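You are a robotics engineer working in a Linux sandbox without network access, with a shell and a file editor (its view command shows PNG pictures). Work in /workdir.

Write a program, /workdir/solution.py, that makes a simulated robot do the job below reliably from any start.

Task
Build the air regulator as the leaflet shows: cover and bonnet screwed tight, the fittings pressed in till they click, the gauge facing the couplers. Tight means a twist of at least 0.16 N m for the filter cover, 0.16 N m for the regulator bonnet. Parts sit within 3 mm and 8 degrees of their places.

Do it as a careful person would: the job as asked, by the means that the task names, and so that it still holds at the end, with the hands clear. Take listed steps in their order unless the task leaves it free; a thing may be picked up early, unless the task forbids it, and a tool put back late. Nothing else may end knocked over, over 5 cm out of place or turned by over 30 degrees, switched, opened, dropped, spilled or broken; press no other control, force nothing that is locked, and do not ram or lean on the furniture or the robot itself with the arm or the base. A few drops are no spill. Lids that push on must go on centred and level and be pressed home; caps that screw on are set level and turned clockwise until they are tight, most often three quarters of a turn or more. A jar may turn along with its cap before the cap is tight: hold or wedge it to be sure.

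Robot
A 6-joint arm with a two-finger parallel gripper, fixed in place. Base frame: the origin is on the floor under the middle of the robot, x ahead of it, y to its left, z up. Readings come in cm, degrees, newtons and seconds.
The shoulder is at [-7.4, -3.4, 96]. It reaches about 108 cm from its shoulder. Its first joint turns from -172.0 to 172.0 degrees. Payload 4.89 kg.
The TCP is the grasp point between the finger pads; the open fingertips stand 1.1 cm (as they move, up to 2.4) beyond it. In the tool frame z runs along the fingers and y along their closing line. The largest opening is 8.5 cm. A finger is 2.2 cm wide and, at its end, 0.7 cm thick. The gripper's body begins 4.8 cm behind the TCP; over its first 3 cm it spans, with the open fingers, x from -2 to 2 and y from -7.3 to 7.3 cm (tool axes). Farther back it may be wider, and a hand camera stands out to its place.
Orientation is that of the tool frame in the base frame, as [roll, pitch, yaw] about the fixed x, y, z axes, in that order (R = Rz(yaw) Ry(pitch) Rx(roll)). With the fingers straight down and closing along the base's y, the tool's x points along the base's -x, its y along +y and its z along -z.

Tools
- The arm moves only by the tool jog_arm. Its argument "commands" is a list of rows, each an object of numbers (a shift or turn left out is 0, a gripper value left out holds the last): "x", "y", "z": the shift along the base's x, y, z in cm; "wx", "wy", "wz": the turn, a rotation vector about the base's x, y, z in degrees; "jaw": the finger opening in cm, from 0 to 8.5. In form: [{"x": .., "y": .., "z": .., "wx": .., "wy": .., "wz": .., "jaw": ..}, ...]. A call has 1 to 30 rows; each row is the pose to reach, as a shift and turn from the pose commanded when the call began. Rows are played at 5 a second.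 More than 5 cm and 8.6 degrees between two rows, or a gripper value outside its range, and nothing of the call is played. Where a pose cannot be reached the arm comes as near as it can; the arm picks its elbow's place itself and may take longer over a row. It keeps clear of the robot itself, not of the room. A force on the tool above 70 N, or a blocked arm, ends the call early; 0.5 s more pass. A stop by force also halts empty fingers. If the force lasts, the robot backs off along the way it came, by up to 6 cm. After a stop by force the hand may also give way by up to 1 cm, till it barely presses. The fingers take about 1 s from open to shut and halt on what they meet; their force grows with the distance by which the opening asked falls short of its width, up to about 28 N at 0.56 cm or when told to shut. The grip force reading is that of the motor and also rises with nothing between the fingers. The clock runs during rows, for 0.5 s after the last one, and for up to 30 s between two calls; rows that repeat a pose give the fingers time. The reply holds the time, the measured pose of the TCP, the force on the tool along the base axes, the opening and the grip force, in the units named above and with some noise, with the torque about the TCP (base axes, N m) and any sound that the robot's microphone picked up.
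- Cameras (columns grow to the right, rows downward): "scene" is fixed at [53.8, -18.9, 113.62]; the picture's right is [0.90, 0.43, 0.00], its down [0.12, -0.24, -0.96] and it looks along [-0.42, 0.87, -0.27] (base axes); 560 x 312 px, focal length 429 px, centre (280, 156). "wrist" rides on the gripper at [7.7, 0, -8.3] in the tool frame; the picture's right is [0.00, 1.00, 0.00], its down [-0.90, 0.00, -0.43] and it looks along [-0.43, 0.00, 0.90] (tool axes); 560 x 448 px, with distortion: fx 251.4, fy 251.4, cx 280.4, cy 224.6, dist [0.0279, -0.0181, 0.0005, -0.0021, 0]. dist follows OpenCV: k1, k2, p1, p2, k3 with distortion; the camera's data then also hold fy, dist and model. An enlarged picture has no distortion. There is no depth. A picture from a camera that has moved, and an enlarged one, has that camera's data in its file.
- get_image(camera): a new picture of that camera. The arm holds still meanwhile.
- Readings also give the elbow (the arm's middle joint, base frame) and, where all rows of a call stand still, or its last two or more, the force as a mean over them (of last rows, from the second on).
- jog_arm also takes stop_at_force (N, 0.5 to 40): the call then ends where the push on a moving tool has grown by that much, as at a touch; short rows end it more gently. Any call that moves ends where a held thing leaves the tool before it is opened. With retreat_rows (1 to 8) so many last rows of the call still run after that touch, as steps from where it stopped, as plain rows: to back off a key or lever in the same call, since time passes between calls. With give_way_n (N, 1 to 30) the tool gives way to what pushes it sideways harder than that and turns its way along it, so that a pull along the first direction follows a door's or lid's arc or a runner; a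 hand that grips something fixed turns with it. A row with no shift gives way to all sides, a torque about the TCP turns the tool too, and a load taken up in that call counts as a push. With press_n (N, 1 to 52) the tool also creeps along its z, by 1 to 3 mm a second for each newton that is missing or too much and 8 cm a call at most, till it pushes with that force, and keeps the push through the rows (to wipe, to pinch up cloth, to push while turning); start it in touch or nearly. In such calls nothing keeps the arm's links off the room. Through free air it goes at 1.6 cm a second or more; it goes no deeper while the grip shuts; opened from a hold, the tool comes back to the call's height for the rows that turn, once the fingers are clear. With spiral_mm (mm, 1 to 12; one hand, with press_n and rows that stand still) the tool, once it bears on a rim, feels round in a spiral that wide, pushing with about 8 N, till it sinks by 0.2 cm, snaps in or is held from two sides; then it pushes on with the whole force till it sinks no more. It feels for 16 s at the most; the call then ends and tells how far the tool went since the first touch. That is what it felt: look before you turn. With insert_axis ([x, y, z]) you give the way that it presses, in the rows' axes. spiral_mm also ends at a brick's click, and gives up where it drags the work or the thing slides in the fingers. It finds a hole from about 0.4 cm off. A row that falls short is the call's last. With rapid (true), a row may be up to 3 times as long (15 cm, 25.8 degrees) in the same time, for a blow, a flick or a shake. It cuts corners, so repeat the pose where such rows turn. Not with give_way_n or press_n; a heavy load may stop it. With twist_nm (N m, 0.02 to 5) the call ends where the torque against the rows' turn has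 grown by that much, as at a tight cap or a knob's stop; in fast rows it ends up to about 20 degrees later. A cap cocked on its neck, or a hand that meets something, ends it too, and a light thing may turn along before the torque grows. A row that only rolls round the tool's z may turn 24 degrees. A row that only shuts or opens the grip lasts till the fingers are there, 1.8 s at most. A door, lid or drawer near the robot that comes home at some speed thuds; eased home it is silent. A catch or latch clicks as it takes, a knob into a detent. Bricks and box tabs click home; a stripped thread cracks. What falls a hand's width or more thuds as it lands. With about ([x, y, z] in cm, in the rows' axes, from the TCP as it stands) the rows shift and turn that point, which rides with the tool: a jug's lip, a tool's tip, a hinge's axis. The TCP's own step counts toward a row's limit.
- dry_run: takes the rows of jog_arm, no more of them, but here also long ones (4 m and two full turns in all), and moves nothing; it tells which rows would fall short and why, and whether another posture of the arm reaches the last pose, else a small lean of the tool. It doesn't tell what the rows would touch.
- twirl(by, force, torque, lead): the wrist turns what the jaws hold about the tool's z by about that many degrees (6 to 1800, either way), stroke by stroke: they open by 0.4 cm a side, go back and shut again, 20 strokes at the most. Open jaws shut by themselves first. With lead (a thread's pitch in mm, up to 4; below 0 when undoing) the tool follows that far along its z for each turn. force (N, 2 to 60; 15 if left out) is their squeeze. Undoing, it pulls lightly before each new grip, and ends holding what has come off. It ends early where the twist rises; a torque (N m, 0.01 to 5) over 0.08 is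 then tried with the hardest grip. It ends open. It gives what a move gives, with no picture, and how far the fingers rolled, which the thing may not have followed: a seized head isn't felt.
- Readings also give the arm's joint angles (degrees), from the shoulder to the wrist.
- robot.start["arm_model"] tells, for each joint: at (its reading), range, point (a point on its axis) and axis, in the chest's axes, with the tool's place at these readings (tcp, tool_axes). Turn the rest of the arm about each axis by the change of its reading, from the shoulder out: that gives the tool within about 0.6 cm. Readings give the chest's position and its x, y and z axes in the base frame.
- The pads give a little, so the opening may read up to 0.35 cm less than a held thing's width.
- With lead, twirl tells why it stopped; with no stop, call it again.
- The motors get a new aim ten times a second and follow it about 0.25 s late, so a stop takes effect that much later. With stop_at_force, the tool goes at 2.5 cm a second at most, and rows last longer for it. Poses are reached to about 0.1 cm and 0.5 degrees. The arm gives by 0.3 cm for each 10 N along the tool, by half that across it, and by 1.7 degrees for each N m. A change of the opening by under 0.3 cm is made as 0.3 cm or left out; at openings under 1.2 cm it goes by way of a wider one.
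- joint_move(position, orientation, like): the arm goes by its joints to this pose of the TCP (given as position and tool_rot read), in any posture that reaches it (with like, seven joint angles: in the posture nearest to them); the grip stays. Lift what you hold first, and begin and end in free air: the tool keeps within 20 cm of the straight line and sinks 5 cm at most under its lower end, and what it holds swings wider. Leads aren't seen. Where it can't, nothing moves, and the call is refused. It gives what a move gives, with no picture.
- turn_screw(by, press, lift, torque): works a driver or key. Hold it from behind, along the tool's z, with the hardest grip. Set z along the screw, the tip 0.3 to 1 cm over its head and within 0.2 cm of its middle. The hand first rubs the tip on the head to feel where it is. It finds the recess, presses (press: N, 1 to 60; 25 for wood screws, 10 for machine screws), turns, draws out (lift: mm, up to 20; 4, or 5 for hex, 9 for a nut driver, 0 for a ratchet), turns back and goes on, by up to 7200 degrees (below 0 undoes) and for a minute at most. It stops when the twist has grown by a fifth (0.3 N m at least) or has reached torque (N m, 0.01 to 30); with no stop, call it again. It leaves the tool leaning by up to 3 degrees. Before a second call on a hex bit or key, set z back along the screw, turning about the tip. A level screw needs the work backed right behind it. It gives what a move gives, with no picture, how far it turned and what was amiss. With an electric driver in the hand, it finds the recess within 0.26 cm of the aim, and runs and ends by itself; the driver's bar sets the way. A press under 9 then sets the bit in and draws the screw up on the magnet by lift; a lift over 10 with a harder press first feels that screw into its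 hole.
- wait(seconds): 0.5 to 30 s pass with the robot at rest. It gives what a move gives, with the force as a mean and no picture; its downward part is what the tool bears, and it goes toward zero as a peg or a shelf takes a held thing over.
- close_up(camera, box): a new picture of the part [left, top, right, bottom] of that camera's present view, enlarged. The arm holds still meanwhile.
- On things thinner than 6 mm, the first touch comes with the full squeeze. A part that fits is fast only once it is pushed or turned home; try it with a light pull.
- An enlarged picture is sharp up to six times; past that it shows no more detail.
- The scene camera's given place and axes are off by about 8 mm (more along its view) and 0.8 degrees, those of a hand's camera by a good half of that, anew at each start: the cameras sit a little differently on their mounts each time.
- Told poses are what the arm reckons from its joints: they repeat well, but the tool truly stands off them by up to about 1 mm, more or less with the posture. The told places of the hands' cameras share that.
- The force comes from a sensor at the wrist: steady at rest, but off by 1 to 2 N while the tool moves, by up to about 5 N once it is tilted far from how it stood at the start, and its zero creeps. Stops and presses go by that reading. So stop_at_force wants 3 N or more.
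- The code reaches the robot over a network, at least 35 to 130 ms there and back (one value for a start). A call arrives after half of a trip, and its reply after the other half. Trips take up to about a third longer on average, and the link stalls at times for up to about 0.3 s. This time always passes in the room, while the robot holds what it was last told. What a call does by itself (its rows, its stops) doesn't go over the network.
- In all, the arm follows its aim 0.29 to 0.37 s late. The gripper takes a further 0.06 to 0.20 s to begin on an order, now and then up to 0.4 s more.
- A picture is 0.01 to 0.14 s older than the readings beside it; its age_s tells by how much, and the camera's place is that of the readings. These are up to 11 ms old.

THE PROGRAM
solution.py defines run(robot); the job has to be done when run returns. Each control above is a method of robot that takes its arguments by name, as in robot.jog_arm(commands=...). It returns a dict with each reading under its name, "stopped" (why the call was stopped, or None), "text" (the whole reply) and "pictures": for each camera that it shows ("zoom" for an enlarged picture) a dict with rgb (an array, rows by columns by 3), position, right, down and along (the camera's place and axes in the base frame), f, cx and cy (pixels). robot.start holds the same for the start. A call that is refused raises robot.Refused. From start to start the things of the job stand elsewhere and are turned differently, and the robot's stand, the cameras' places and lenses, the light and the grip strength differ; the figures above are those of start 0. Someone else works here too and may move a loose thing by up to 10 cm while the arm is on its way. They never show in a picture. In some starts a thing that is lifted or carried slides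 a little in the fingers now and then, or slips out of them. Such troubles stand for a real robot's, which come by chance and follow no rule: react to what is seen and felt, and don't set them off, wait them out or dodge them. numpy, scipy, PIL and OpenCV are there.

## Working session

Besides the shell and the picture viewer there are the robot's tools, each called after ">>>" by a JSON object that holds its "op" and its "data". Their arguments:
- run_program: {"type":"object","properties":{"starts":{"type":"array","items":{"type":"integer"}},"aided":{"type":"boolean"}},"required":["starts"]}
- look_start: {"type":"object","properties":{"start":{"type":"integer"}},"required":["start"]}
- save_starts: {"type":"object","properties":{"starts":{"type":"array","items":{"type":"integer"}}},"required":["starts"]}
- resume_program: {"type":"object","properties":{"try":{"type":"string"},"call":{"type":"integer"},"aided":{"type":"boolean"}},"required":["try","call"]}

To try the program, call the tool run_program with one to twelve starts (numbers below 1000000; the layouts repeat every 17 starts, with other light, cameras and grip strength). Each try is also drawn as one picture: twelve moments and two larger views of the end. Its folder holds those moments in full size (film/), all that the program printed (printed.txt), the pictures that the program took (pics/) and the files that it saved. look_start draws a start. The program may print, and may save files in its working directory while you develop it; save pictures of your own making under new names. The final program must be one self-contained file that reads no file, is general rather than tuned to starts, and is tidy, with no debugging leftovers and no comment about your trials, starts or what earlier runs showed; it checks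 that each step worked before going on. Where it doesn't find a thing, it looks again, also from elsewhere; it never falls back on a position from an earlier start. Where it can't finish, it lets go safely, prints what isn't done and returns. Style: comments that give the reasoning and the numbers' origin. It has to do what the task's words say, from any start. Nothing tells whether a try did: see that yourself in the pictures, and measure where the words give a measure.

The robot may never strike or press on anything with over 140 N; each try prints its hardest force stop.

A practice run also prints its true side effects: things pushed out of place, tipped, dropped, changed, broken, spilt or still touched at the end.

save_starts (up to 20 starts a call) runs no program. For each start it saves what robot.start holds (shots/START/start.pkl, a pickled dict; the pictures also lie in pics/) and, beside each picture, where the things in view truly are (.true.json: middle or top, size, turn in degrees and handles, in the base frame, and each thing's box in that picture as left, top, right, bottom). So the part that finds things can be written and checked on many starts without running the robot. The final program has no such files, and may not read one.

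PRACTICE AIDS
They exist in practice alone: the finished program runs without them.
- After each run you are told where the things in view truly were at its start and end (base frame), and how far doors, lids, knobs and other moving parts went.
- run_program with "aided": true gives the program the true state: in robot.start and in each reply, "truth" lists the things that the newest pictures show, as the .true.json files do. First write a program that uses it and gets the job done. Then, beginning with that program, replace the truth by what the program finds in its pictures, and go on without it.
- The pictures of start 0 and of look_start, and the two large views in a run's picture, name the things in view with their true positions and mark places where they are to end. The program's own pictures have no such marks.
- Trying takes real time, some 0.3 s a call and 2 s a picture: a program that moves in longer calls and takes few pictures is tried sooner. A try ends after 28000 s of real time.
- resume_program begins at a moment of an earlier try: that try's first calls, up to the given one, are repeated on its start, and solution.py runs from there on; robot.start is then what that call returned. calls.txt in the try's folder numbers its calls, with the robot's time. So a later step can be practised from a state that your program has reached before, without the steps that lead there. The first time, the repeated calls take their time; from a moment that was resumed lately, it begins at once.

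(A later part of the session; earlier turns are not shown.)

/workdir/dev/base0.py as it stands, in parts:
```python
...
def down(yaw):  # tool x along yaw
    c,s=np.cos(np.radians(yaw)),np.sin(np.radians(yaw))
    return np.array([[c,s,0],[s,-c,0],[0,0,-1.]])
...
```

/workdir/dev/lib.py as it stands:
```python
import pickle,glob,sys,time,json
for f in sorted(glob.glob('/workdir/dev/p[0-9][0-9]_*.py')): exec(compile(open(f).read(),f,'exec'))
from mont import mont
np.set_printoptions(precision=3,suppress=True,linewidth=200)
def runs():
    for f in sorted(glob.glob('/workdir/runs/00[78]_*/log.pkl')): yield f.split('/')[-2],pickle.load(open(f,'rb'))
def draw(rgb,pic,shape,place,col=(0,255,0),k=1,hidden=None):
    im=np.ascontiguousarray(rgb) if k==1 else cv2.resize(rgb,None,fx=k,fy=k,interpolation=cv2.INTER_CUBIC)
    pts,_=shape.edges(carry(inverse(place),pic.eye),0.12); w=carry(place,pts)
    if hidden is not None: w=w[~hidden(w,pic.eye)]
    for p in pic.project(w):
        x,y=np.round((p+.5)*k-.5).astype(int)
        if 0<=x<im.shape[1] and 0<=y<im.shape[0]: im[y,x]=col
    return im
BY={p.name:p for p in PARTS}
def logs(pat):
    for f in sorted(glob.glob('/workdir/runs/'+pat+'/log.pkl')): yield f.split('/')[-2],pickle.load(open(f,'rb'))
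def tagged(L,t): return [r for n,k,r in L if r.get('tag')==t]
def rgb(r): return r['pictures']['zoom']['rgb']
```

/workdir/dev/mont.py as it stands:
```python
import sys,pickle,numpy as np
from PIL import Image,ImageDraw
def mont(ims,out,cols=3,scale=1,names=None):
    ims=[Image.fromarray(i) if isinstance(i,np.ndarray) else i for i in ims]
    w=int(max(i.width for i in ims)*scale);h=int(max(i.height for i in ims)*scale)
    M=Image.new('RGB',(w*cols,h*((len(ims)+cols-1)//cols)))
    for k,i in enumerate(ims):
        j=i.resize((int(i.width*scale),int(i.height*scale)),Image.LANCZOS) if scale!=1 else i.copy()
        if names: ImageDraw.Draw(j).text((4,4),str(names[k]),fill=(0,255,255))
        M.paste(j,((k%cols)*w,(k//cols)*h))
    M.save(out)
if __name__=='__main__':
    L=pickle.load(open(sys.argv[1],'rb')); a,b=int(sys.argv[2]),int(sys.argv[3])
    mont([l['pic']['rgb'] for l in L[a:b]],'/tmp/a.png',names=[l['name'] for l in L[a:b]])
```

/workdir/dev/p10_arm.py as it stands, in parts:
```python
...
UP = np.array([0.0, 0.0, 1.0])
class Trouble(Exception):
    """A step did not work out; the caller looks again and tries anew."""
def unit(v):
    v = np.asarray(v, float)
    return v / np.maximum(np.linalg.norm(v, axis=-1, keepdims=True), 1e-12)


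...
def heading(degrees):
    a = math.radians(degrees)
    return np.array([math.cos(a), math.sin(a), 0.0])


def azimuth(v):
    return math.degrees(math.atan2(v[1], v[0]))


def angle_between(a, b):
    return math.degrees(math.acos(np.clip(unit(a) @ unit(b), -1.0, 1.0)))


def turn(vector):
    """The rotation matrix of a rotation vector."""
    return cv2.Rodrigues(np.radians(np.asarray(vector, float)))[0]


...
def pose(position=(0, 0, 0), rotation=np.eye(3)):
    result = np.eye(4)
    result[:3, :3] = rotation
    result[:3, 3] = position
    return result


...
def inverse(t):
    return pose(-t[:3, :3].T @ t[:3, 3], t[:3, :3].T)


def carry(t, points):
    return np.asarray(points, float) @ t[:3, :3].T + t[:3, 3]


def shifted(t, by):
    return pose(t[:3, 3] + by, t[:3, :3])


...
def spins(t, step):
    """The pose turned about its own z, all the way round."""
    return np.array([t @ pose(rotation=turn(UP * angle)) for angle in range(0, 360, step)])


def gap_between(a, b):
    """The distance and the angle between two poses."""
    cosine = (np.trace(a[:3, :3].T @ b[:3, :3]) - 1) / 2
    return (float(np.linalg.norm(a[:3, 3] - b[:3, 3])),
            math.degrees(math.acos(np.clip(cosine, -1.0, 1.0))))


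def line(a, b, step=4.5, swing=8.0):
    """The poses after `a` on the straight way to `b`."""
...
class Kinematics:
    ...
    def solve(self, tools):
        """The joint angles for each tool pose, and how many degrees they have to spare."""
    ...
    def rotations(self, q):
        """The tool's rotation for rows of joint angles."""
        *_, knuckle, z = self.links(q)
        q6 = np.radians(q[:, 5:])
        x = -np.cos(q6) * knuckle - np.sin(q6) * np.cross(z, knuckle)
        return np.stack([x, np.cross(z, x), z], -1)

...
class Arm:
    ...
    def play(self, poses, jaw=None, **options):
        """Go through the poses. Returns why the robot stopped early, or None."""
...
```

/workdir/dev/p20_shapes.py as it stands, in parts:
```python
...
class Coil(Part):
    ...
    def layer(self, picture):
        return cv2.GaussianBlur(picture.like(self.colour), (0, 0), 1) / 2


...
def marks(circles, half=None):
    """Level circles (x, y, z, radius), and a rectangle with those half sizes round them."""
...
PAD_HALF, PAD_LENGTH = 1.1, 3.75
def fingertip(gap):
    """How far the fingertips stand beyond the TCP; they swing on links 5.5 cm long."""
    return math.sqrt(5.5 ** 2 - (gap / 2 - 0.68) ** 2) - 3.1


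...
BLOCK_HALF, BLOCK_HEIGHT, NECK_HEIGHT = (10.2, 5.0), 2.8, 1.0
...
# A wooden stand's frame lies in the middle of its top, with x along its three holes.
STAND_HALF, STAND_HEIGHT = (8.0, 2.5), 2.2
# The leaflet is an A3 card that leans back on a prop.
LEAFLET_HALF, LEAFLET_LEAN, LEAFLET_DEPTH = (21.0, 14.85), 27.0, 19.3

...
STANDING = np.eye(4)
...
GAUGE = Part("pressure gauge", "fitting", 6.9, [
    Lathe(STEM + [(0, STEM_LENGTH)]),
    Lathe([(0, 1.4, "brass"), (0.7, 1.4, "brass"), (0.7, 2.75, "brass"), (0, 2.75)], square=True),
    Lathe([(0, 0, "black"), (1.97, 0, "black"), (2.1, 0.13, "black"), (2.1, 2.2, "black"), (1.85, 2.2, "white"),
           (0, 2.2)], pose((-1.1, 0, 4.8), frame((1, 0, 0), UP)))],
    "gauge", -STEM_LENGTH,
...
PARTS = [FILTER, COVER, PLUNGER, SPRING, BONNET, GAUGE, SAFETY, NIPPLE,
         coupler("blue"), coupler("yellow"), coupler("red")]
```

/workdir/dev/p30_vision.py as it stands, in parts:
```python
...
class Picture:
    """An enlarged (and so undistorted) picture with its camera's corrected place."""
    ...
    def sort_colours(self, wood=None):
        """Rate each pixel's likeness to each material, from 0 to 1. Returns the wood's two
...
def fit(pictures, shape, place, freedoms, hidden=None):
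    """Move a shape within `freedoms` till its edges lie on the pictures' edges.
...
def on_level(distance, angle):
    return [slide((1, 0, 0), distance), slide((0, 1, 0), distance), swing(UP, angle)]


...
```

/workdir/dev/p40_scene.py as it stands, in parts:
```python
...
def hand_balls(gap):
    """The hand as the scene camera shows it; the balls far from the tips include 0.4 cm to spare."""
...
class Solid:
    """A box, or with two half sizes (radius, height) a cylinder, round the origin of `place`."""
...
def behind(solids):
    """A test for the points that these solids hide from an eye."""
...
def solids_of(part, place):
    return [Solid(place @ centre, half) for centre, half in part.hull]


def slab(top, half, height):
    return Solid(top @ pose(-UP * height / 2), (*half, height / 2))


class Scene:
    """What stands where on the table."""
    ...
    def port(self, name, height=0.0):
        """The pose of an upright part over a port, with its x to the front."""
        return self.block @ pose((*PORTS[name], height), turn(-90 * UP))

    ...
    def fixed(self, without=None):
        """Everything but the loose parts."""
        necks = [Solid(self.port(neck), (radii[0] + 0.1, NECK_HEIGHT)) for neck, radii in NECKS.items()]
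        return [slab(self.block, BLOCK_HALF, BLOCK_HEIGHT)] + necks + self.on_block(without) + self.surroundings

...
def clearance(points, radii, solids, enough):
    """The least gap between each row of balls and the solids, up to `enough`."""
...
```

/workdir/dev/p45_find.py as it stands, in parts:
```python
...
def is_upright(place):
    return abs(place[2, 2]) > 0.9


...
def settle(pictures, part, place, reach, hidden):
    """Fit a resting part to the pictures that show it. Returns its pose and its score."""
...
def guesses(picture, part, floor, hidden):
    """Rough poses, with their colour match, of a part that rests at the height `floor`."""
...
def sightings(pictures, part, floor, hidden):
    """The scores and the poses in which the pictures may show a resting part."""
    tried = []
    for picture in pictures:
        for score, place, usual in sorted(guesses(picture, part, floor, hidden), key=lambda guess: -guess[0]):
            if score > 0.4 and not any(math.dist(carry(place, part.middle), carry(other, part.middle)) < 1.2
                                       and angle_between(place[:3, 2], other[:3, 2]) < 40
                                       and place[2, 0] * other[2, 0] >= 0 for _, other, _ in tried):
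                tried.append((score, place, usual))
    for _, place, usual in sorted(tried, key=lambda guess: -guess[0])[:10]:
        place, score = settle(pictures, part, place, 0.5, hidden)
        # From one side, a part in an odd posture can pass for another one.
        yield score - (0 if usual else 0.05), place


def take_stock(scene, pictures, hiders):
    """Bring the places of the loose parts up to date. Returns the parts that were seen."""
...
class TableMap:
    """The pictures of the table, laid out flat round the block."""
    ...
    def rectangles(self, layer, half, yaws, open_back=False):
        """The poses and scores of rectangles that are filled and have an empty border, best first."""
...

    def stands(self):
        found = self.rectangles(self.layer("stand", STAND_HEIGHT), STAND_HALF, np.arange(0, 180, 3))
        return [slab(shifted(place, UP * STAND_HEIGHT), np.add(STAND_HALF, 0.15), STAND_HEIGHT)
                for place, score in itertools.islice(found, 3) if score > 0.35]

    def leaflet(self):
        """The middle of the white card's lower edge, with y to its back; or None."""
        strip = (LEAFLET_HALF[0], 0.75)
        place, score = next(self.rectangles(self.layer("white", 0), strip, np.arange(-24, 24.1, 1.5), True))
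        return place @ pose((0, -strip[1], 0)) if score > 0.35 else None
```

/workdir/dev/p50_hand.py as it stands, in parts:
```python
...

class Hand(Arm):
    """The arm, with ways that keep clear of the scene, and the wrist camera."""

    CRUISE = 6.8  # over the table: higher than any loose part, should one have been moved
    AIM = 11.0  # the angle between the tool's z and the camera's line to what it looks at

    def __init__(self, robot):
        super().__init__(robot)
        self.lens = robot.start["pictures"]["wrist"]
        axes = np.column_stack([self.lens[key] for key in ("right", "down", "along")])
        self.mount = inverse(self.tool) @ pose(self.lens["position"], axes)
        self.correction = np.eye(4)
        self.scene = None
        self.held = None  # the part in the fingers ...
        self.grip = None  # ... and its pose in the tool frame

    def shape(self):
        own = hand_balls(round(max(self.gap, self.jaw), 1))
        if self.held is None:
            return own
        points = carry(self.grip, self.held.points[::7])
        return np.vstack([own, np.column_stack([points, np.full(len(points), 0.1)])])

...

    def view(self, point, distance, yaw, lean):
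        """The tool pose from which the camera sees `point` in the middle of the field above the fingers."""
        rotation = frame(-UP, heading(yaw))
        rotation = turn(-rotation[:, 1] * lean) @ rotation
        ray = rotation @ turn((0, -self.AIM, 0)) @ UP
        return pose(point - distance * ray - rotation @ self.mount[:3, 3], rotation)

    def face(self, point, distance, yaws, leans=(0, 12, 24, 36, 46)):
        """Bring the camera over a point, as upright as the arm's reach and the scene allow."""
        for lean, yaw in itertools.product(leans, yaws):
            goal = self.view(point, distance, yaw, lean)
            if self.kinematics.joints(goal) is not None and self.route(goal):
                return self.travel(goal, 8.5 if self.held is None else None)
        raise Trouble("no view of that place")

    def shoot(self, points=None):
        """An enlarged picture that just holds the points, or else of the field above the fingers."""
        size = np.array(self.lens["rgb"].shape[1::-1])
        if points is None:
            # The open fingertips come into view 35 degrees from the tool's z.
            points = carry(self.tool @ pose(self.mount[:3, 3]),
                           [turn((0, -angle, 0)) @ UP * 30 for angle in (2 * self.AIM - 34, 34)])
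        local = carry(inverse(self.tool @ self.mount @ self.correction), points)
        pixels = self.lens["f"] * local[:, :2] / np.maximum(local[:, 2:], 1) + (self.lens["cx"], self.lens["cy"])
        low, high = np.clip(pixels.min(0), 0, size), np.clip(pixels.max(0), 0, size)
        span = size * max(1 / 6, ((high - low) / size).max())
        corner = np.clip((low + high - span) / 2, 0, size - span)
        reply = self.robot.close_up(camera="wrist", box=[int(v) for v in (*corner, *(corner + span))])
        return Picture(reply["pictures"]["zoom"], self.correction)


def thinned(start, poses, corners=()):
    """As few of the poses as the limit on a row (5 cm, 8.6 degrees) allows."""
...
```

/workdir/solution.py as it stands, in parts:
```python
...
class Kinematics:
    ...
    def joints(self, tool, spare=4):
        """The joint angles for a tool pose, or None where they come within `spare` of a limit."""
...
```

View /tmp/a.png

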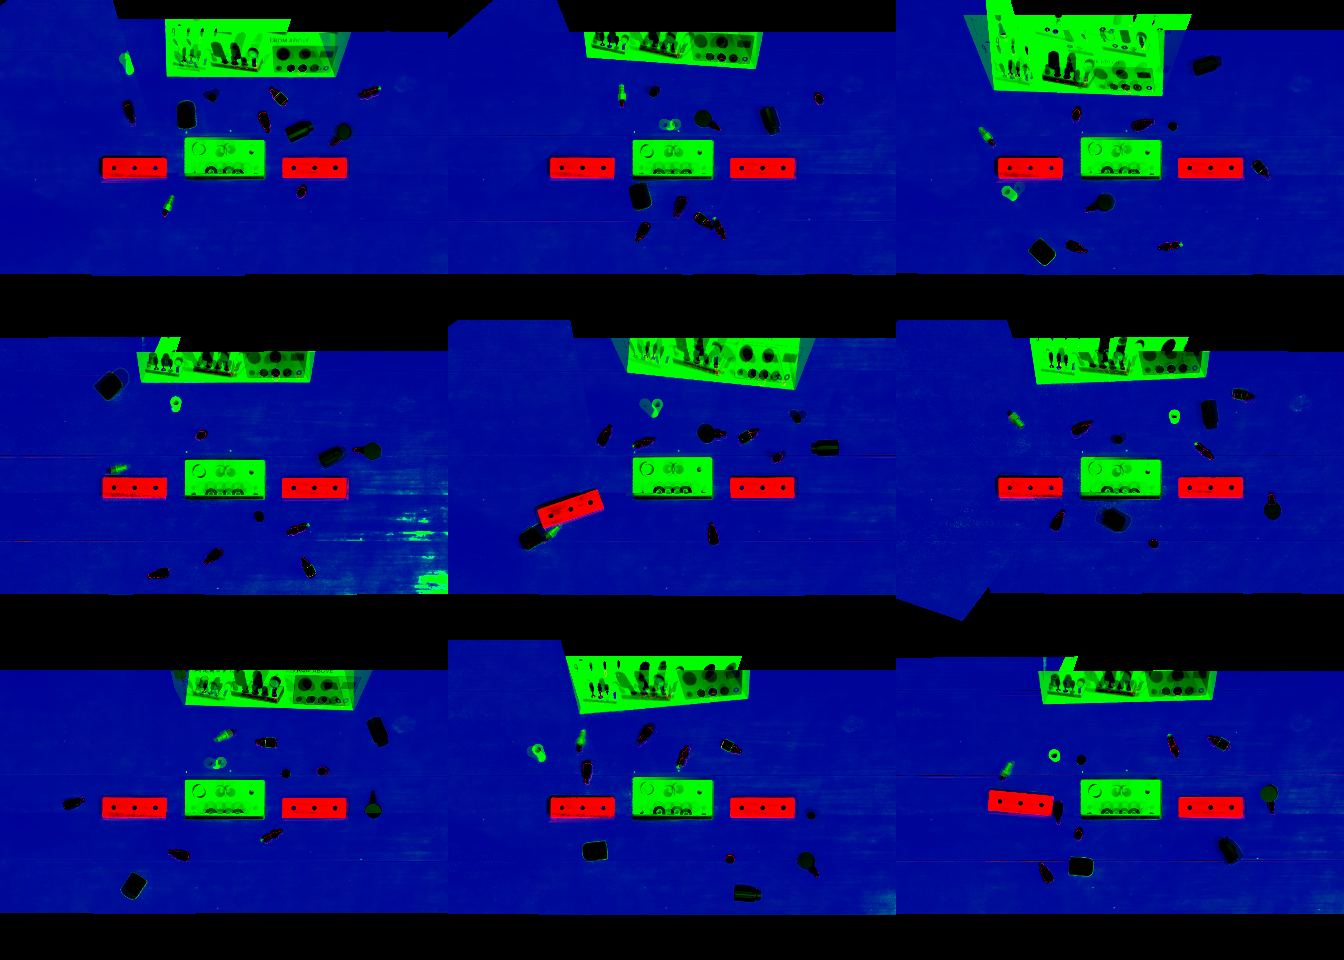

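```bash
cd /workdir/dev; python - <<'EOF'
s=open('p20_shapes.py').read()
s=s.replace('''STAND_HALF, STAND_HEIGHT = (8.0, 2.5), 2.2
''','''STAND_HALF, STAND_HEIGHT = (8.0, 2.5), 2.2
STAND_MARKS = marks([(x, 0, 0, 0.6) for x in (-5.3, 0, 5.3)], STAND_HALF)
''')
open('p20_shapes.py','w').write(s)
s=open('p45_find.py').read()
a=s.index('    def stands(self):'); 
s=s[:a]+'''    def stands(self):
        """The wooden stands as solids."""
        found = self.rectangles(self.layer("stand", STAND_HEIGHT), STAND_HALF, np.arange(0, 180, 3))
        tops = [fit(self.pictures, STAND_MARKS, shifted(place, UP * STAND_HEIGHT), on_level(0.5, 5))[0]
                for place, score in itertools.islice(found, 3) if score > 0.4]
        return [slab(top, np.add(STAND_HALF, 0.1), STAND_HEIGHT) for top in tops]

    def leaflet(self):
        """The leaflet, and the room behind it, as solids. The white card is found by its lower edge."""
        strip = (LEAFLET_HALF[0], 0.75)
        place, score = next(self.rectangles(self.layer("white", 0), strip, np.arange(-24, 24.1, 1.5), True))
        if score < 0.45:
            return []
        foot = place @ pose((0, -strip[1], 0))
        card = foot @ pose(rotation=turn((-LEAFLET_LEAN, 0, 0))) @ pose((0, 3.8, LEAFLET_HALF[1] - 2))
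        wall = pose(carry(foot, (0, LEAFLET_DEPTH, 0)), self.corner[:3, :3]) @ pose((0, 20, 0))
        return [Solid(card, (LEAFLET_HALF[0] + 0.6, 4, LEAFLET_HALF[1] + 2.3)), Solid(wall, (100, 20, 100))]
'''
open('p45_find.py','w').write(s)

s=open('p50_hand.py').read()
a=s.index('    def shape(self):'); b=s.index('    def view(self')
s=s[:a]+'''    def room(self, tools, shape, solids, enough=0.7):
        """The least gap round the balls `shape` and the wrist, for each tool pose; -1 where the
        pose is out of reach."""
        tools = np.asarray(tools)
        q, spare = self.kinematics.solve(tools)
        gaps, reached = np.full(len(tools), -1.0), spare > 3
        if reached.any():
            tools, housings = tools[reached], self.kinematics.housings(q[reached])
            points = shape[:, :3] @ tools[:, :3, :3].transpose(0, 2, 1) + tools[:, None, :3, 3]
            points, radii = np.hstack([points, housings]), np.r_[shape[:, 3], [5.5] * housings.shape[1]]
            # The table's height is known best, so the hand may come nearer to it.
            gaps[reached] = 3 * ((points[..., 2] - radii).min(1) - self.scene.table)
            low = shape[:, 2] > -7  # the fingers apart from the rest: each then has few things near it
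            for chosen in (np.r_[low, [False] * housings.shape[1]], np.r_[~low, [True] * housings.shape[1]]):
                gaps[reached] = np.minimum(gaps[reached], clearance(points[:, chosen], radii[chosen], solids, enough))
        return gaps

    def sweep(self, a, b):
        """Close poses from `a` to `b`. The TCP goes straight while the tool turns as the
        joints would turn it, which never winds the wrist into its stop."""
        (qa, qb), spare = self.kinematics.solve([a, b])
        if spare.min() < 0:
            return None
        count = 1 + int(max(np.abs(qb - qa).sum() / 3, gap_between(a, b)[0]))
        shares = np.arange(1, count)[:, None] / count
        return [pose(*pair) for pair in zip(a[:3, 3] + (b - a)[:3, 3] * shares,
                                            self.kinematics.rotations(qa + (qb - qa) * shares))] + [b]

    def smooth(self, poses):
        q, spare = self.kinematics.solve(poses)
        return spare.min() > 0 and np.abs(np.diff(q, axis=0)).max() < 20

    def cruising(self, tool, shape):
        """How far the tool has to rise to clear the loose parts."""
        return self.scene.table + self.CRUISE - (carry(tool, shape[:, :3])[:, 2] - shape[:, 3]).min()

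    def route(self, start, goal, shape, without=None):
        """The rows to `goal`: up, across as low as the scene lets, and down. None if there is no way."""
        if self.scene is None:
            across = self.sweep(start, goal)
            return thinned(start, across) if across and self.smooth([start] + across) else None
        solids = self.scene.solids(without)
        inward = unit((self.kinematics.base - (start + goal)[:3, 3] / 2) * (1, 1, 0))
        for extra in (0, 2, 4, 7, 11, 16, 22):
            a, b = (shifted(t, UP * max(0, self.cruising(t, shape) + extra)) for t in (start, goal))
            straight = self.sweep(a, b)
            # A bend towards the robot goes round the leaflet, and one away from it round its own base.
            for bend in (0, 10, -10, 20) if straight else ():
                across = [shifted(t, inward * bend * math.sin(math.pi * (k + 1) / len(straight)))
                          for k, t in enumerate(straight)]
                poses = line(start, a, 1) + across + line(b, goal, 1)
                if ((bend == 0 or len(across) > 3 * abs(bend)) and self.smooth([start] + poses)
                        and self.room([a] + across, shape, solids, 1.2).min() > 1.0):
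                    return thinned(start, poses, (a, b))
        return None

    def way_to(self, goal, jaw=None):
        shape = outline(max(self.gap, self.jaw if jaw is None else jaw), self.held, self.grip)
        return self.route(self.aim, goal, shape, self.held)

    def go(self, poses, jaw=None, **options):
        """Play the poses. Returns whether a force stopped them; raises where the part has dropped."""
        stopped = self.play(poses, jaw, **options)
        if self.held is not None and (self.gap < self.width - 0.6 or "left the tool" in (stopped or "")):
            part, self.held = self.held, None
            self.lost_at = carry(self.tool @ self.grip, part.middle)
            raise Trouble(f"the {part.name} slipped out of the fingers")
        return stopped

    def travel(self, goal, jaw=None):
        rows = self.way_to(goal, jaw)
        if rows is None:
            raise Trouble("no free way")
        # The fingers change their opening only once the hand has risen.
        low = 0 if jaw is None or self.scene is None else sum(1 for _ in itertools.takewhile(
            lambda t: math.dist(t[:2, 3], self.aim[:2, 3]) < 0.01 and t[2, 3] > self.aim[2, 3], rows[:-1]))
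        stopped = self.go(rows[:low]) or self.go(rows[low:], jaw)
        if stopped:
            raise Trouble("stopped on the way: " + stopped)

'''+s[b:]
s=s.replace('''            if self.kinematics.joints(goal) is not None and self.route(goal):
                return self.travel(goal, 8.5 if self.held is None else None)
''','''            jaw = 8.5 if self.held is None else None
            if self.kinematics.solve([goal])[1][0] > 4 and self.way_to(goal, jaw):
                return self.travel(goal, jaw)
''')
s=s.replace('''        self.grip = None  # ... and its pose in the tool frame
''','''        self.grip = None  # ... its pose in the tool frame ...
        self.width = 0.0  # ... and its width between the pads
        self.lost_at = None  # where a part last dropped
        self.wood = None  # the table's colour
''')
s=s.replace('''        return Picture(reply["pictures"]["zoom"], self.correction)
''','''        picture = Picture(reply["pictures"]["zoom"], self.correction)
        picture.sort_colours(self.wood)
        return picture
''')
s=s.replace('''class Hand(Arm):''','''def outline(gap, part=None, grip=None):
    """The balls of the hand, and of a part in it."""
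    own = hand_balls(round(gap, 1))
    if part is None:
        return own
    points = carry(grip, part.points[::11])
    return np.vstack([own, np.column_stack([points, np.full(len(points), 0.1)])])


class Hand(Arm):''')
open('p50_hand.py','w').write(s)
EOF
cat > p60_grasps.py <<'EOF'

# ----------------------------------------------------------------------------
# Choosing grasps. A part that lies has to be turned upright in the hand, so
# the fingers lean by about 45 degrees both at the table and at the port.
# ----------------------------------------------------------------------------

PLAYS = (0.55, 0.3)  # how far each finger stands off a part before it closes: as a rule, and in a tight spot
LETTING_GO = 0.7  # how much the fingers open to let go
LEAST_ROOM = 0.12


class Grasp:
    """A way to take a part: the tool's pose, and how long a line the pads touch."""

    def __init__(self, tool, place, width, lean, bite):
        self.tool, self.grip = tool, inverse(tool) @ place
        self.width, self.lean, self.bite = width, lean, bite
        self.opening = width + 2 * PLAYS[0]
        # A long line keeps the part from turning between the pads.
        self.score = 0.5 * min(bite, 2.2) - 0.002 * abs(lean)


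def grasps(part, place, floor):
    """Grasps of a resting part with a level closing line, at many leans from the plumb line."""
    for hold in part.holds:
        contact = carry(place, hold.line)
        axis, leans = unit(contact[-1] - contact[0]), range(-60, 61, 5)
        if hold.across is not None:
            sides = [sign * place[:3, :3] @ hold.across for sign in (1, -1)]
        elif is_upright(place):
            sides = [unit(np.cross(axis, heading(yaw))) for yaw in range(0, 360, 15)]
            leans = (-45, -30, -15, 0, 15, 30)
        else:
            sides = [sign * unit(np.cross(UP, axis)) for sign in (1, -1)]
        tip = fingertip(hold.width)
        for y, lean in itertools.product((y for y in sides if abs(y[2]) < 0.3), leans):
            z = turn(y * lean) @ unit(y * y[2] - UP)
            rotation = np.column_stack([np.cross(y, z), y, z])
            for point in contact[::4]:
                tool = pose(point - z * (tip - 1.1), rotation)
                lowest = carry(tool, [(x, 0, tip) for x in (-PAD_HALF, PAD_HALF)])[:, 2].min()
                tool = shifted(tool, UP * max(0, floor + 0.2 - lowest))
                local = carry(inverse(tool), contact)
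                touching = (np.abs(local[:, 0]) < PAD_HALF) & (local[:, 2] < tip) & (local[:, 2] > tip - PAD_LENGTH)
                bite = touching.mean() * hold.length
                if bite >= 1.1:
                    yield Grasp(tool, place, hold.width, lean, bite)


def merit(room):
    """The worth of some room round the fingers: the first millimetres count most."""
    return np.where(room > LEAST_ROOM, 1.5 * np.sqrt(np.clip(room, 0, 0.6)), -np.inf)


class Planner:
    """Finds a grasp that suits both the place where a part is and the one where it is to go."""

    def __init__(self, hand, part):
        self.hand, self.part, self.scene = hand, part, hand.scene
        self.solids = self.scene.solids(part)
        self.seats = spins(self.scene.port(part.port, part.seat), 10)
        self.known = {}

    def room(self, tools, gap, solids=None):
        """The room at each pose, where the hand can also go straight up from it."""
        tools, shape = np.array(tools), outline(gap)
        rooms = self.hand.room(tools, shape, self.solids if solids is None else solids)
        for height in (2.0, 5.0, 9.0):
            free = rooms > LEAST_ROOM
            if free.any():
                raised = tools[free] + pose(UP * height, np.zeros((3, 3))) * (1, 1, 1, 1) - np.diag([0, 0, 0, 1])
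                rooms[free] = np.minimum(rooms[free], 2 * self.hand.room(raised, shape, self.solids))
        return rooms

    def picks(self, place, floor):
        """The grasps for which there is room at `place`, best first."""
        found = list(grasps(self.part, place, floor))
        solids = self.solids + solids_of(self.part, place)
        for width in {grasp.width for grasp in found}:
            group = [grasp for grasp in found if grasp.width == width]
            merits = np.array([merit(self.room([grasp.tool for grasp in group], width + 2 * play, solids))
                               - 2 * (PLAYS[0] - play) for play in PLAYS])
            for grasp, column in zip(group, merits.T):
                grasp.opening, grasp.score = width + 2 * PLAYS[column.argmax()], grasp.score + column.max()
        return sorted((grasp for grasp in found if grasp.score > -np.inf), key=lambda grasp: -grasp.score)

    def at_port(self, grip, width):
        """The merit of each turn of the seated part, held with this grip."""
        return merit(self.room(self.seats @ inverse(grip), width + LETTING_GO))

    def port_merit(self, grasp):
        key = (grasp.width, *np.round(grasp.grip[:3, 2:], 2).ravel())
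        if key not in self.known:
            self.known[key] = self.at_port(grasp.grip, grasp.width).max()
        return self.known[key]

    def seat_for(self, grip, width, start):
        """The seated pose that leaves most room and takes the least turning from the tool pose `start`."""
        tools = self.seats @ inverse(grip)
        q, _ = self.hand.kinematics.solve(np.concatenate([[start], tools]))
        merits = self.at_port(grip, width) - 0.0007 * np.abs(q[1:] - q[0]).sum(1)
        for k in np.argsort(-merits)[:8]:
            if merits[k] > -np.inf and self.hand.route(start, shifted(tools[k], UP * 6),
                                                       outline(width, self.part, grip), self.part):
                return self.seats[k]
        return None

    def usable(self, grasp):
        return self.hand.way_to(shifted(grasp.tool, UP * self.hand.cruising(grasp.tool, outline(grasp.opening))),
                                grasp.opening) is not None

    def direct(self, picks):
        """The score of the best grasp with which the part goes straight to its port, and that grasp."""
        rated = [(grasp.score + self.port_merit(grasp), grasp) for grasp in picks]
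        for score, grasp in sorted(rated, key=lambda pair: -pair[0])[:12]:
            if score > -np.inf and self.usable(grasp) and self.seat_for(grasp.grip, grasp.width, grasp.tool) is not None:
                return score, grasp
        return -np.inf, None

    def spots(self):
        """Free spots on the table round the block, the nearest to the part first."""
        grid = carry(self.scene.block, [(x, y, 1 - BLOCK_HEIGHT) for x in range(-30, 31, 3) for y in range(-18, 19, 3)])
        free = clearance(grid[:, None], 0, self.solids, 9)
        here = carry(self.scene.places[self.part], self.part.middle) if self.part in self.scene.places else grid[0]
        costs = np.linalg.norm(grid - here, axis=1) - 8 * free + 100 * (free < 5)
        chosen = []
        for spot in grid[np.argsort(costs)][:np.sum(free >= 5)]:
            if all(math.dist(spot, other) > 8 for other in chosen):
                chosen.append(spot - UP)
        return chosen[:12]

    def detour(self, picks):
        """A grasp, and a resting pose to lay the part down in, from which it can go to its port.

        Returns them after the score that the second grasp will have."""
        firsts = list({(g.width, g.lean // 10, *np.round(g.tool[:3, 1] * 2)): g for g in picks[::-1]}.values())
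        firsts = sorted(firsts, key=lambda grasp: -grasp.score)[:30]
        layings = np.array([pose(spot, turn(UP * yaw)) for spot in self.spots() for yaw in range(0, 360, 20)])
        options = []
        for rest in self.part.rests if len(layings) else ():
            seconds = sorted(((g.score + self.port_merit(g), g) for g in grasps(self.part, rest, 0.0)),
                             key=lambda pair: -pair[0])
            seconds = list({g.lean: (score, g) for score, g in seconds[::-1] if score > -np.inf}.values())[-6:]
            goals = layings @ rest
            if not seconds or is_upright(rest) and rest is not STANDING and rest[2, 2] < 0:
                continue
            then = np.max([score + merit(self.room(goals @ inverse(g.grip), g.opening)) for score, g in seconds], 0)
            good = np.nonzero(then > max(then.max() - 0.25, -99))[0]
            for grasp in firsts if len(good) else ():
                tools = goals[good] @ inverse(grasp.grip)
                q, _ = self.hand.kinematics.solve(np.concatenate([[grasp.tool], tools]))
                total = (grasp.score + then[good] + merit(self.room(tools, grasp.width + LETTING_GO))
                         - 0.001 * np.abs(q[1:] - q[0]).sum(1) - 0.3 * (rest is not self.part.rests[0]))
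                options.append((total.max(), then[good][total.argmax()], grasp, goals[good][total.argmax()]))
        for total, score, grasp, goal in sorted(options, key=lambda option: -option[0])[:12]:
            if total > -np.inf and self.usable(grasp) and self.hand.route(
                    grasp.tool, goal @ inverse(grasp.grip), outline(grasp.width, self.part, grasp.grip), self.part):
                return score, grasp, goal
        return -np.inf, None, None
EOF
sed -i 's/raised = tools\[free\] + pose.*/raised = pose(UP * height) @ tools[free]/; s/if not seconds or is_upright(rest) and rest is not STANDING and rest\[2, 2\] < 0:/if not seconds:/' p60_grasps.py
cat > e11.py <<'EOF'
from lib import *
out={}
class R: pass
for name,L in logs('01[34]_*'):
    I=L[0][2]
    if 'T' not in I: continue
    B=I['block2']; S=Scene(B); T=I['T']; t0=time.time()
    wood=Picture(tagged(L,'over')[-1]['pictures']['zoom']).sort_colours(); P=[]
    for r in tagged(L,'survey'):
        p=Picture(r['pictures']['zoom'],I['correction']); p.sort_colours(wood); P.append(p)
    M=TableMap(P,B); st=M.stands(); S.surroundings=st+M.leaflet()+[Solid(B@pose((-68,0,0)),(20,100,100)),Solid(B@pose((74,0,0)),(20,100,8))]
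    t1=time.time(); take_stock(S,P,[])
    print(name,'%.1f %.1f'%(t1-t0,time.time()-t1),[(inverse(s.back)[:2,3].round(2).tolist(),round(azimuth(inverse(s.back)[:3,0]),1)) for s in st])
    print('    ',[(p.name[:3],round(math.dist(carry(S.places[p],p.middle),T[p.name]['centre']),2),round(angle_between(S.places[p][:3,2],UP))) if p in S.places else (p.name,None) for p in PARTS])
    out[name]=(I['start'],B,[(inverse(s.back),s.half) for s in S.surroundings],{p.name:v for p,v in S.places.items()})
pickle.dump(out,open('scenes.pkl','wb'))
EOF
python e11.py
```

```text
013_start3 1.5 5.8 [([43.39, 46.9], 135.0), ([11.51, 78.66], -44.8)]
     [('fil', 0.3, 0), ('fil', 0.19, 90), ('val', 0.12, 0), ('coi', 0.23, 0), ('reg', 0.07, 90), ('pre', 0.07, 90), ('saf', 0.15, 94), ('hos', 0.11, 90), ('blu', 0.17, 90), ('yel', 0.04, 90), ('red', 0.12, 90)]
014_start10 1.5 6.1 [([43.4, 39.91], 135.2), ([11.61, 71.72], 135.2)]
     [('fil', 0.05, 0), ('fil', 0.03, 90), ('val', 0.11, 0), ('coi', 0.22, 0), ('reg', 0.04, 90), ('pre', 2.66, 90), ('saf', 0.08, 94), ('hos', 0.15, 90), ('blu', 0.07, 90), ('yel', 0.08, 90), ('red', 0.09, 90)]
014_start11 1.3 5.6 [([43.29, 46.94], 135.6), ([11.45, 78.7], 135.0)]
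     [('fil', 0.16, 0), ('fil', 0.19, 90), ('val', 0.13, 0), ('coi', 0.34, 0), ('reg', 0.23, 90), ('pre', 0.23, 90), ('saf', 0.19, 94), ('hos', 0.16, 90), ('blu', 0.22, 90), ('yel', 0.23, 90), ('red', 0.17, 90)]
014_start13 1.4 7.7 [([50.34, 32.86], -44.6), ([18.56, 64.61], 135.2)]
     [('fil', 0.22, 0), ('fil', 0.26, 90), ('val', 0.23, 0), ('coi', 0.35, 0), ('reg', 0.2, 90), ('pre', 0.14, 90), ('saf', 0.26, 94), ('hos', 0.18, 90), ('blu', 0.12, 90), ('yel', 0.25, 90), ('red', 0.24, 90)]
014_start15 1.8 6.9 [([16.29, 80.59], -26.5), ([53.94, 50.33], -44.9)]
     [('fil', 0.23, 0), ('fil', 0.2, 90), ('val', 0.15, 0), ('coi', 0.39, 0), ('reg', 0.18, 90), ('pre', 0.92, 90), ('saf', 0.2, 94), ('hos', 0.17, 90), ('blu', 0.18, 90), ('yel', 0.24, 90), ('red', 0.26, 90)]
014_start16 1.9 8.7 [([40.06, 50.53], 135.0), ([8.3, 82.37], -45.2)]
     [('fil', 0.11, 0), ('fil', 0.17, 90), ('val', 0.1, 0), ('coi', 0.12, 0), ('reg', 0.23, 90), ('pre', 0.18, 90), ('saf', 0.12, 94), ('hos', 0.14, 90), ('blu', 0.15, 90), ('yel', 0.14, 90), ('red', 0.16, 90)]
014_start2 2.3 9.6 [([53.92, -12.33], -89.9), ([53.88, 32.58], 90.2)]
     [('fil', 0.2, 0), ('fil', 0.07, 90), ('val', 0.22, 0), ('coi', 0.32, 0), ('reg', 0.2, 90), ('pre', 0.17, 90), ('saf', 0.15, 94), ('hos', 0.16, 90), ('blu', 0.22, 90), ('yel', 0.11, 90), ('red', 0.08, 90)]
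014_start4 2.4 10.6 [([43.33, 46.84], 135.2), ([11.53, 78.63], -44.5)]
     [('fil', 0.16, 0), ('fil', 0.22, 90), ('val', 0.13, 0), ('coi', 0.14, 0), ('reg', 0.1, 90), ('pre', 0.12, 90), ('saf', 0.14, 94), ('hos', 0.21, 90), ('blu', 0.13, 90), ('yel', 0.21, 90), ('red', 0.18, 90)]
014_start6 2.5 11.9 [([21.41, 70.75], 129.5), ([54.22, 36.39], 135.0)]
     [('fil', 0.21, 0), ('fil', 0.21, 90), ('val', 0.19, 0), ('coi', 0.13, 0), ('reg', 0.08, 90), ('pre', 0.16, 90), ('saf', 0.09, 94), ('hos', 0.17, 90), ('blu', 0.13, 90), ('yel', 0.22, 90), ('red', 0.1, 90)]
```

```bash
cd /workdir/dev; cat > t4.py <<'EOF'
from lib import *
for name,L in logs('014_start1[05]'):
    I=L[0][2]; B=I['block2']; S=Scene(B); T=I['T']
    wood=Picture(tagged(L,'over')[-1]['pictures']['zoom']).sort_colours(); P=[]
    for r in tagged(L,'survey'):
        p=Picture(r['pictures']['zoom'],I['correction']); p.sort_colours(wood); P.append(p)
    M=TableMap(P,B); S.surroundings=M.stands()+M.leaflet(); hid=behind(S.fixed()); c=T[GAUGE.name]['centre']
    print(name,T[GAUGE.name])
    for i,p in enumerate(P):
        for s,pl,u in sorted(guesses(p,GAUGE,S.table,hid),key=lambda g:-g[0])[:4]: print(i,round(s,2),(carry(pl,GAUGE.middle)-c).round(1),round(azimuth(pl[:3,2])),u)
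    for s,pl in sightings(P,GAUGE,S.table,hid): print('  ',round(s,2),(carry(pl,GAUGE.middle)-c).round(1),round(azimuth(pl[:3,2])),pl[2,0])
EOF
python t4.py
```

```text
014_start10 {'name': 'pressure gauge', 'centre': [42.0, 57.6, 75.1], 'size': [4.2, 2.2, 6.9], 'yaw': -169.0, 'tilt': 90, 'foot_top_z': [74.0, 76.2]}
0 0.31 [-21.9   2.1   0. ] -30 False
0 0.31 [-19.4   2.3   0. ] -150 False
0 0.3 [-21.4   0.4   0. ] 60 False
0 0.3 [-20.2   0.5   0. ] 105 False
1 0.29 [-62.  44.   0.] -60 True
1 0.27 [-62.6  42.4   0. ] 0 True
1 0.26 [-61.4  44.1   0. ] -90 True
1 0.25 [-62.1  43.5   0. ] -45 True
2 0.26 [-44.2  60.3   0. ] -75 True
2 0.25 [-42.9  59.8   0. ] -105 True
2 0.25 [-44.5  59.5   0. ] -45 True
2 0.25 [-44.2  60.1   0. ] -60 True
3 0.62 [0.3 0.8 0. ] 135 True
3 0.62 [0.5 1.1 0. ] 150 True
3 0.61 [0.1 0.6 0. ] 120 True
3 0.61 [-0.5  0.3  0. ] 105 True
4 0.93 [-0.1 -0.   0. ] 105 True
4 0.86 [-0.  -0.1  0. ] 90 True
4 0.81 [0.2 0.1 0. ] 120 True
4 0.71 [0.1 2.6 0. ] -105 True
5 0.55 [10.2 -8.3  0. ] -30 True
5 0.55 [10.4 -8.1  0. ] -45 True
5 0.53 [10.  -8.6  0. ] -15 True
5 0.53 [10.6 -7.9  0. ] -60 True
6 0.61 [ 38.  -43.4   0. ] 120 True
6 0.59 [ 37.7 -43.1   0. ] 135 True
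6 0.58 [ 37.4 -42.9   0. ] 150 True
6 0.57 [ 37.4 -43.3   0. ] 105 True
7 0.56 [-21.9   4.3   0. ] -60 False
7 0.54 [-22.6   4.    0. ] -30 False
7 0.53 [-22.7   3.7   0. ] -15 False
7 0.53 [-22.7   3.4   0. ] 0 False
   0.61 [0.6 0.3 0. ] 136 -1.0
   0.19 [ 38.4 -42.9   0. ] 132 -1.0
   0.62 [1.  1.4 0. ] -174 -1.0
   0.62 [-0.8 -0.   0. ] 70 -1.0
   0.64 [-0.8  2.6  0. ] -71 -1.0
   0.62 [-1.6  1.   0. ] 11 -1.0
   0.01 [-21.6   4.3   0. ] -50 1.0
   0.4 [10.3 -8.4  0. ] -27 -1.0
   0.6 [-1.4  2.   0. ] -34 -1.0
   0.63 [0.3 2.4 0. ] -119 -1.0
014_start15 {'name': 'pressure gauge', 'centre': [54.5, 68.7, 75.1], 'size': [4.2, 2.2, 6.9], 'yaw': -135.0, 'tilt': 90, 'foot_top_z': [74.0, 76.2]}
0 0.35 [-24.5   2.9   0. ] -60 True
0 0.34 [-24.1   3.2   0. ] -45 False
0 0.33 [-24.2   3.    0. ] -75 True
0 0.33 [-24.1   2.7   0. ] -30 False
1 0.2 [-69.6  32.3   0. ] 135 True
1 0.2 [-69.7  32.3   0. ] 120 True
1 0.2 [-69.4  34.3   0. ] -135 True
1 0.2 [-69.8  33.    0. ] 165 True
2 0.19 [-50.6  54.    0. ] -150 True
2 0.18 [-51.7  54.1   0. ] -75 True
2 0.18 [-52.3  54.    0. ] -60 True
2 0.18 [-51.4  54.6   0. ] -105 True
3 0.45 [-0.7  2.1  0. ] 180 True
3 0.45 [-3.  1.  0.] 0 True
3 0.45 [-0.3  1.7  0. ] -150 True
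3 0.44 [-0.6  1.9  0. ] -165 True
4 0.93 [-0.2 -0.1  0. ] 135 True
4 0.88 [-0.2 -0.1  0. ] 150 True
4 0.82 [-0.4 -0.3  0. ] 120 True
4 0.71 [-1.6 -0.7  0. ] 75 True
5 0.51 [ 15.1 -21.8   0. ] -15 True
5 0.5 [ 16.7 -20.9   0. ] -105 True
5 0.49 [ 17. -21.   0.] -120 True
5 0.49 [ 15.5 -23.    0. ] 45 True
6 0.58 [ 35.5 -44.3   0. ] 120 True
6 0.57 [ 35.7 -44.1   0. ] 135 True
6 0.55 [ 35.7 -44.1   0. ] 105 True
6 0.53 [ 35.4 -43.9   0. ] 150 True
7 0.28 [ 16.2 -24.5   0. ] 135 True
7 0.26 [ 16.4 -24.3   0. ] 150 True
7 0.26 [ 16.2 -24.5   0. ] 120 True
7 0.26 [ 14.9 -24.5   0. ] 30 True
   0.6 [0.4 0.8 0. ] -178 -1.0
   0.42 [ 34.6 -43.8   0. ] 115 -1.0
   0.39 [ 15.1 -21.5   0. ] -17 -1.0
   0.36 [ 16.7 -20.6   0. ] -105 -1.0
   0.37 [ 15.4 -22.9   0. ] 44 -1.0
   0.36 [ 17.5 -21.3   0. ] -152 -1.0
   0.37 [ 16.9 -23.2   0. ] 116 -1.0
   0.35 [ 17.6 -22.3   0. ] 167 -1.0
   0.35 [ 15.8 -20.7   0. ] -64 -1.0
   0.15 [-1.   1.7  0. ] -177 -1.0
```

```bash
cd /workdir/dev; python - <<'EOF'
s=open('p45_find.py').read()
a=s.index('    tried = []\n    for picture in pictures:'); b=s.index('        place, score = settle(pictures, part, place, 0.5, hidden)')
s=s[:a]+'''    rough, tried = [guess for picture in pictures for guess in guesses(picture, part, floor, hidden)], []
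    for match, place, usual in sorted(rough, key=lambda guess: -guess[0]):
        if match < 0.4 or len(tried) == 10:
            break
        if any(math.dist(carry(place, part.middle), carry(other, part.middle)) < 1.2
               and angle_between(place[:3, 2], other[:3, 2]) < 40 and place[2, 0] * other[2, 0] >= 0
               for other in tried):
            continue
        tried.append(place)
'''+s[b:]
open('p45_find.py','w').write(s)
EOF
python e11.py | grep -o "('pre[^)]*)" | tr '\n' ' '
cat > e12.py <<'EOF'
from lib import *
class R:
    def __init__(s,st): s.start=st
D=pickle.load(open('scenes.pkl','rb'))
for name in sorted(D)[int(sys.argv[1]):int(sys.argv[2])]:
    start,B,sur,pl=D[name]
    H=Hand(R(start)); S=H.scene=Scene(B); S.surroundings=[Solid(*x) for x in sur]; S.places={BY[k]:v for k,v in pl.items()}
    print(name)
    for part in PARTS:
        t0=time.time(); c=carry(S.places[part],part.middle)
        H.aim=H.view(carry(B,(0,0,0)),30,azimuth(c)+180,10)
        P=Planner(H,part); pk=P.picks(S.places[part],S.table); sc,g=P.direct(pk); t1=time.time()
        s='  %-17s picks %4d'%(part.name,len(pk))
        if g: s+=' direct %.2f lean %3d bite %.1f play %.2f port %.2f'%(sc,g.lean,g.bite,(g.opening-g.width)/2,P.port_merit(g))
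        if sc<2.6 and pk:
            s2,g2,goal=P.detour(pk); s+=' | detour %.2f'%s2
            if g2: s+=' first %.2f lean %d to %s up %.0f'%(g2.score,g2.lean,carry(inverse(B)@goal,part.middle)[:2].round(),goal[2,2])
        print(s,'(%.1f %.1f)'%(t1-t0,time.time()-t1))
        S.places[part]=S.port(part.port,part.seat); S.fitted.add(part)
EOF
python e12.py 0 3
```

```text
('pre', 0.07, 90) ('pre', 0.08, 90) ('pre', 0.23, 90) ('pre', 0.14, 90) ('pre', 0.19, 90) ('pre', 0.18, 90) ('pre', 0.16, 90) ('pre', 0.11, 90) ('pre', 0.16, 90) 013_start3
  filter element    picks   94 direct 3.25 lean -45 bite 2.1 play 0.55 port 1.16 (1.5 0.0)
  filter cover      picks  122 direct 3.34 lean -20 bite 2.3 play 0.55 port 1.16 (1.7 0.0)
  valve plunger     picks 1839 direct 3.01 lean   0 bite 1.5 play 0.55 port 1.16 (4.5 0.0)
  coil spring       picks  595 direct 3.39 lean   0 bite 2.5 play 0.55 port 1.16 (3.4 0.0)
  regulator bonnet  picks  285 direct 3.36 lean  25 bite 2.4 play 0.55 port 1.16 (5.5 0.0)
  pressure gauge    picks  277 direct 3.19 lean  -5 bite 1.8 play 0.55 port 1.16 (3.3 0.0)
  safety valve      picks  201 direct 3.08 lean -20 bite 2.0 play 0.55 port 1.16 (4.0 0.0)
  hose nipple       picks  174 | detour -inf (1.5 0.7)
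  blue coupler      picks  171 direct 3.28 lean  25 bite 2.1 play 0.55 port 1.16 (6.5 0.0)
  yellow coupler    picks  123 direct 3.28 lean  25 bite 2.1 play 0.55 port 1.16 (4.3 0.0)
  red coupler       picks   97 | detour 2.74 first 2.16 lean -5 to [-30.   6.] up 0 (1.2 8.1)
014_start10
  filter element    picks  691 direct 3.35 lean   0 bite 2.3 play 0.55 port 1.14 (3.2 0.0)
  filter cover      picks  140 direct 3.34 lean -15 bite 2.3 play 0.55 port 1.16 (4.2 0.0)
  valve plunger     picks 1769 direct 3.01 lean   0 bite 1.5 play 0.55 port 1.16 (5.1 0.0)
  coil spring       picks  714 direct 3.39 lean   0 bite 2.5 play 0.55 port 1.16 (4.2 0.0)
  regulator bonnet  picks  240 direct 3.36 lean  25 bite 2.4 play 0.55 port 1.16 (4.8 0.0)
  pressure gauge    picks  270 direct 3.19 lean  -5 bite 1.8 play 0.55 port 1.16 (5.3 0.0)
  safety valve      picks    0 (0.2 0.0)
  hose nipple       picks  133 | detour -inf (1.3 1.2)
  blue coupler      picks  238 direct 3.28 lean  25 bite 2.1 play 0.55 port 1.16 (7.8 0.0)
  yellow coupler    picks  173 direct 2.33 lean  25 bite 1.4 play 0.55 port 0.79 | detour 3.22 first 2.16 lean -5 to [  6. -15.] up 0 (2.9 7.1)
  red coupler       picks  227 direct 2.63 lean  30 bite 1.8 play 0.55 port 0.65 (5.7 0.0)
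014_start11
  filter element    picks  814 direct 3.35 lean   0 bite 2.3 play 0.55 port 1.14 (2.7 0.0)
  filter cover      picks  188 direct 3.34 lean -20 bite 2.3 play 0.55 port 1.16 (5.1 0.0)
  valve plunger     picks 1219 direct 3.01 lean   0 bite 1.5 play 0.55 port 1.16 (7.0 0.0)
  coil spring       picks  780 direct 3.39 lean   0 bite 2.5 play 0.55 port 1.16 (6.4 0.0)
  regulator bonnet  picks  136 direct 3.36 lean  25 bite 2.4 play 0.55 port 1.16 (4.1 0.0)
  pressure gauge    picks  282 direct 3.19 lean  -5 bite 1.8 play 0.55 port 1.16 (2.6 0.0)
  safety valve      picks  220 direct 3.08 lean -20 bite 2.0 play 0.55 port 1.16 (7.6 0.0)
  hose nipple       picks   39 | detour -inf (0.7 2.5)
  blue coupler      picks  218 direct 3.25 lean -20 bite 2.0 play 0.55 port 1.16 (5.6 0.0)
  yellow coupler    picks   64 | detour 3.18 first 1.43 lean 25 to [21. 12.] up 0 (1.0 7.7)
  red coupler       picks  252 direct 2.69 lean  60 bite 2.0 play 0.55 port 0.68 (7.4 0.0)
```

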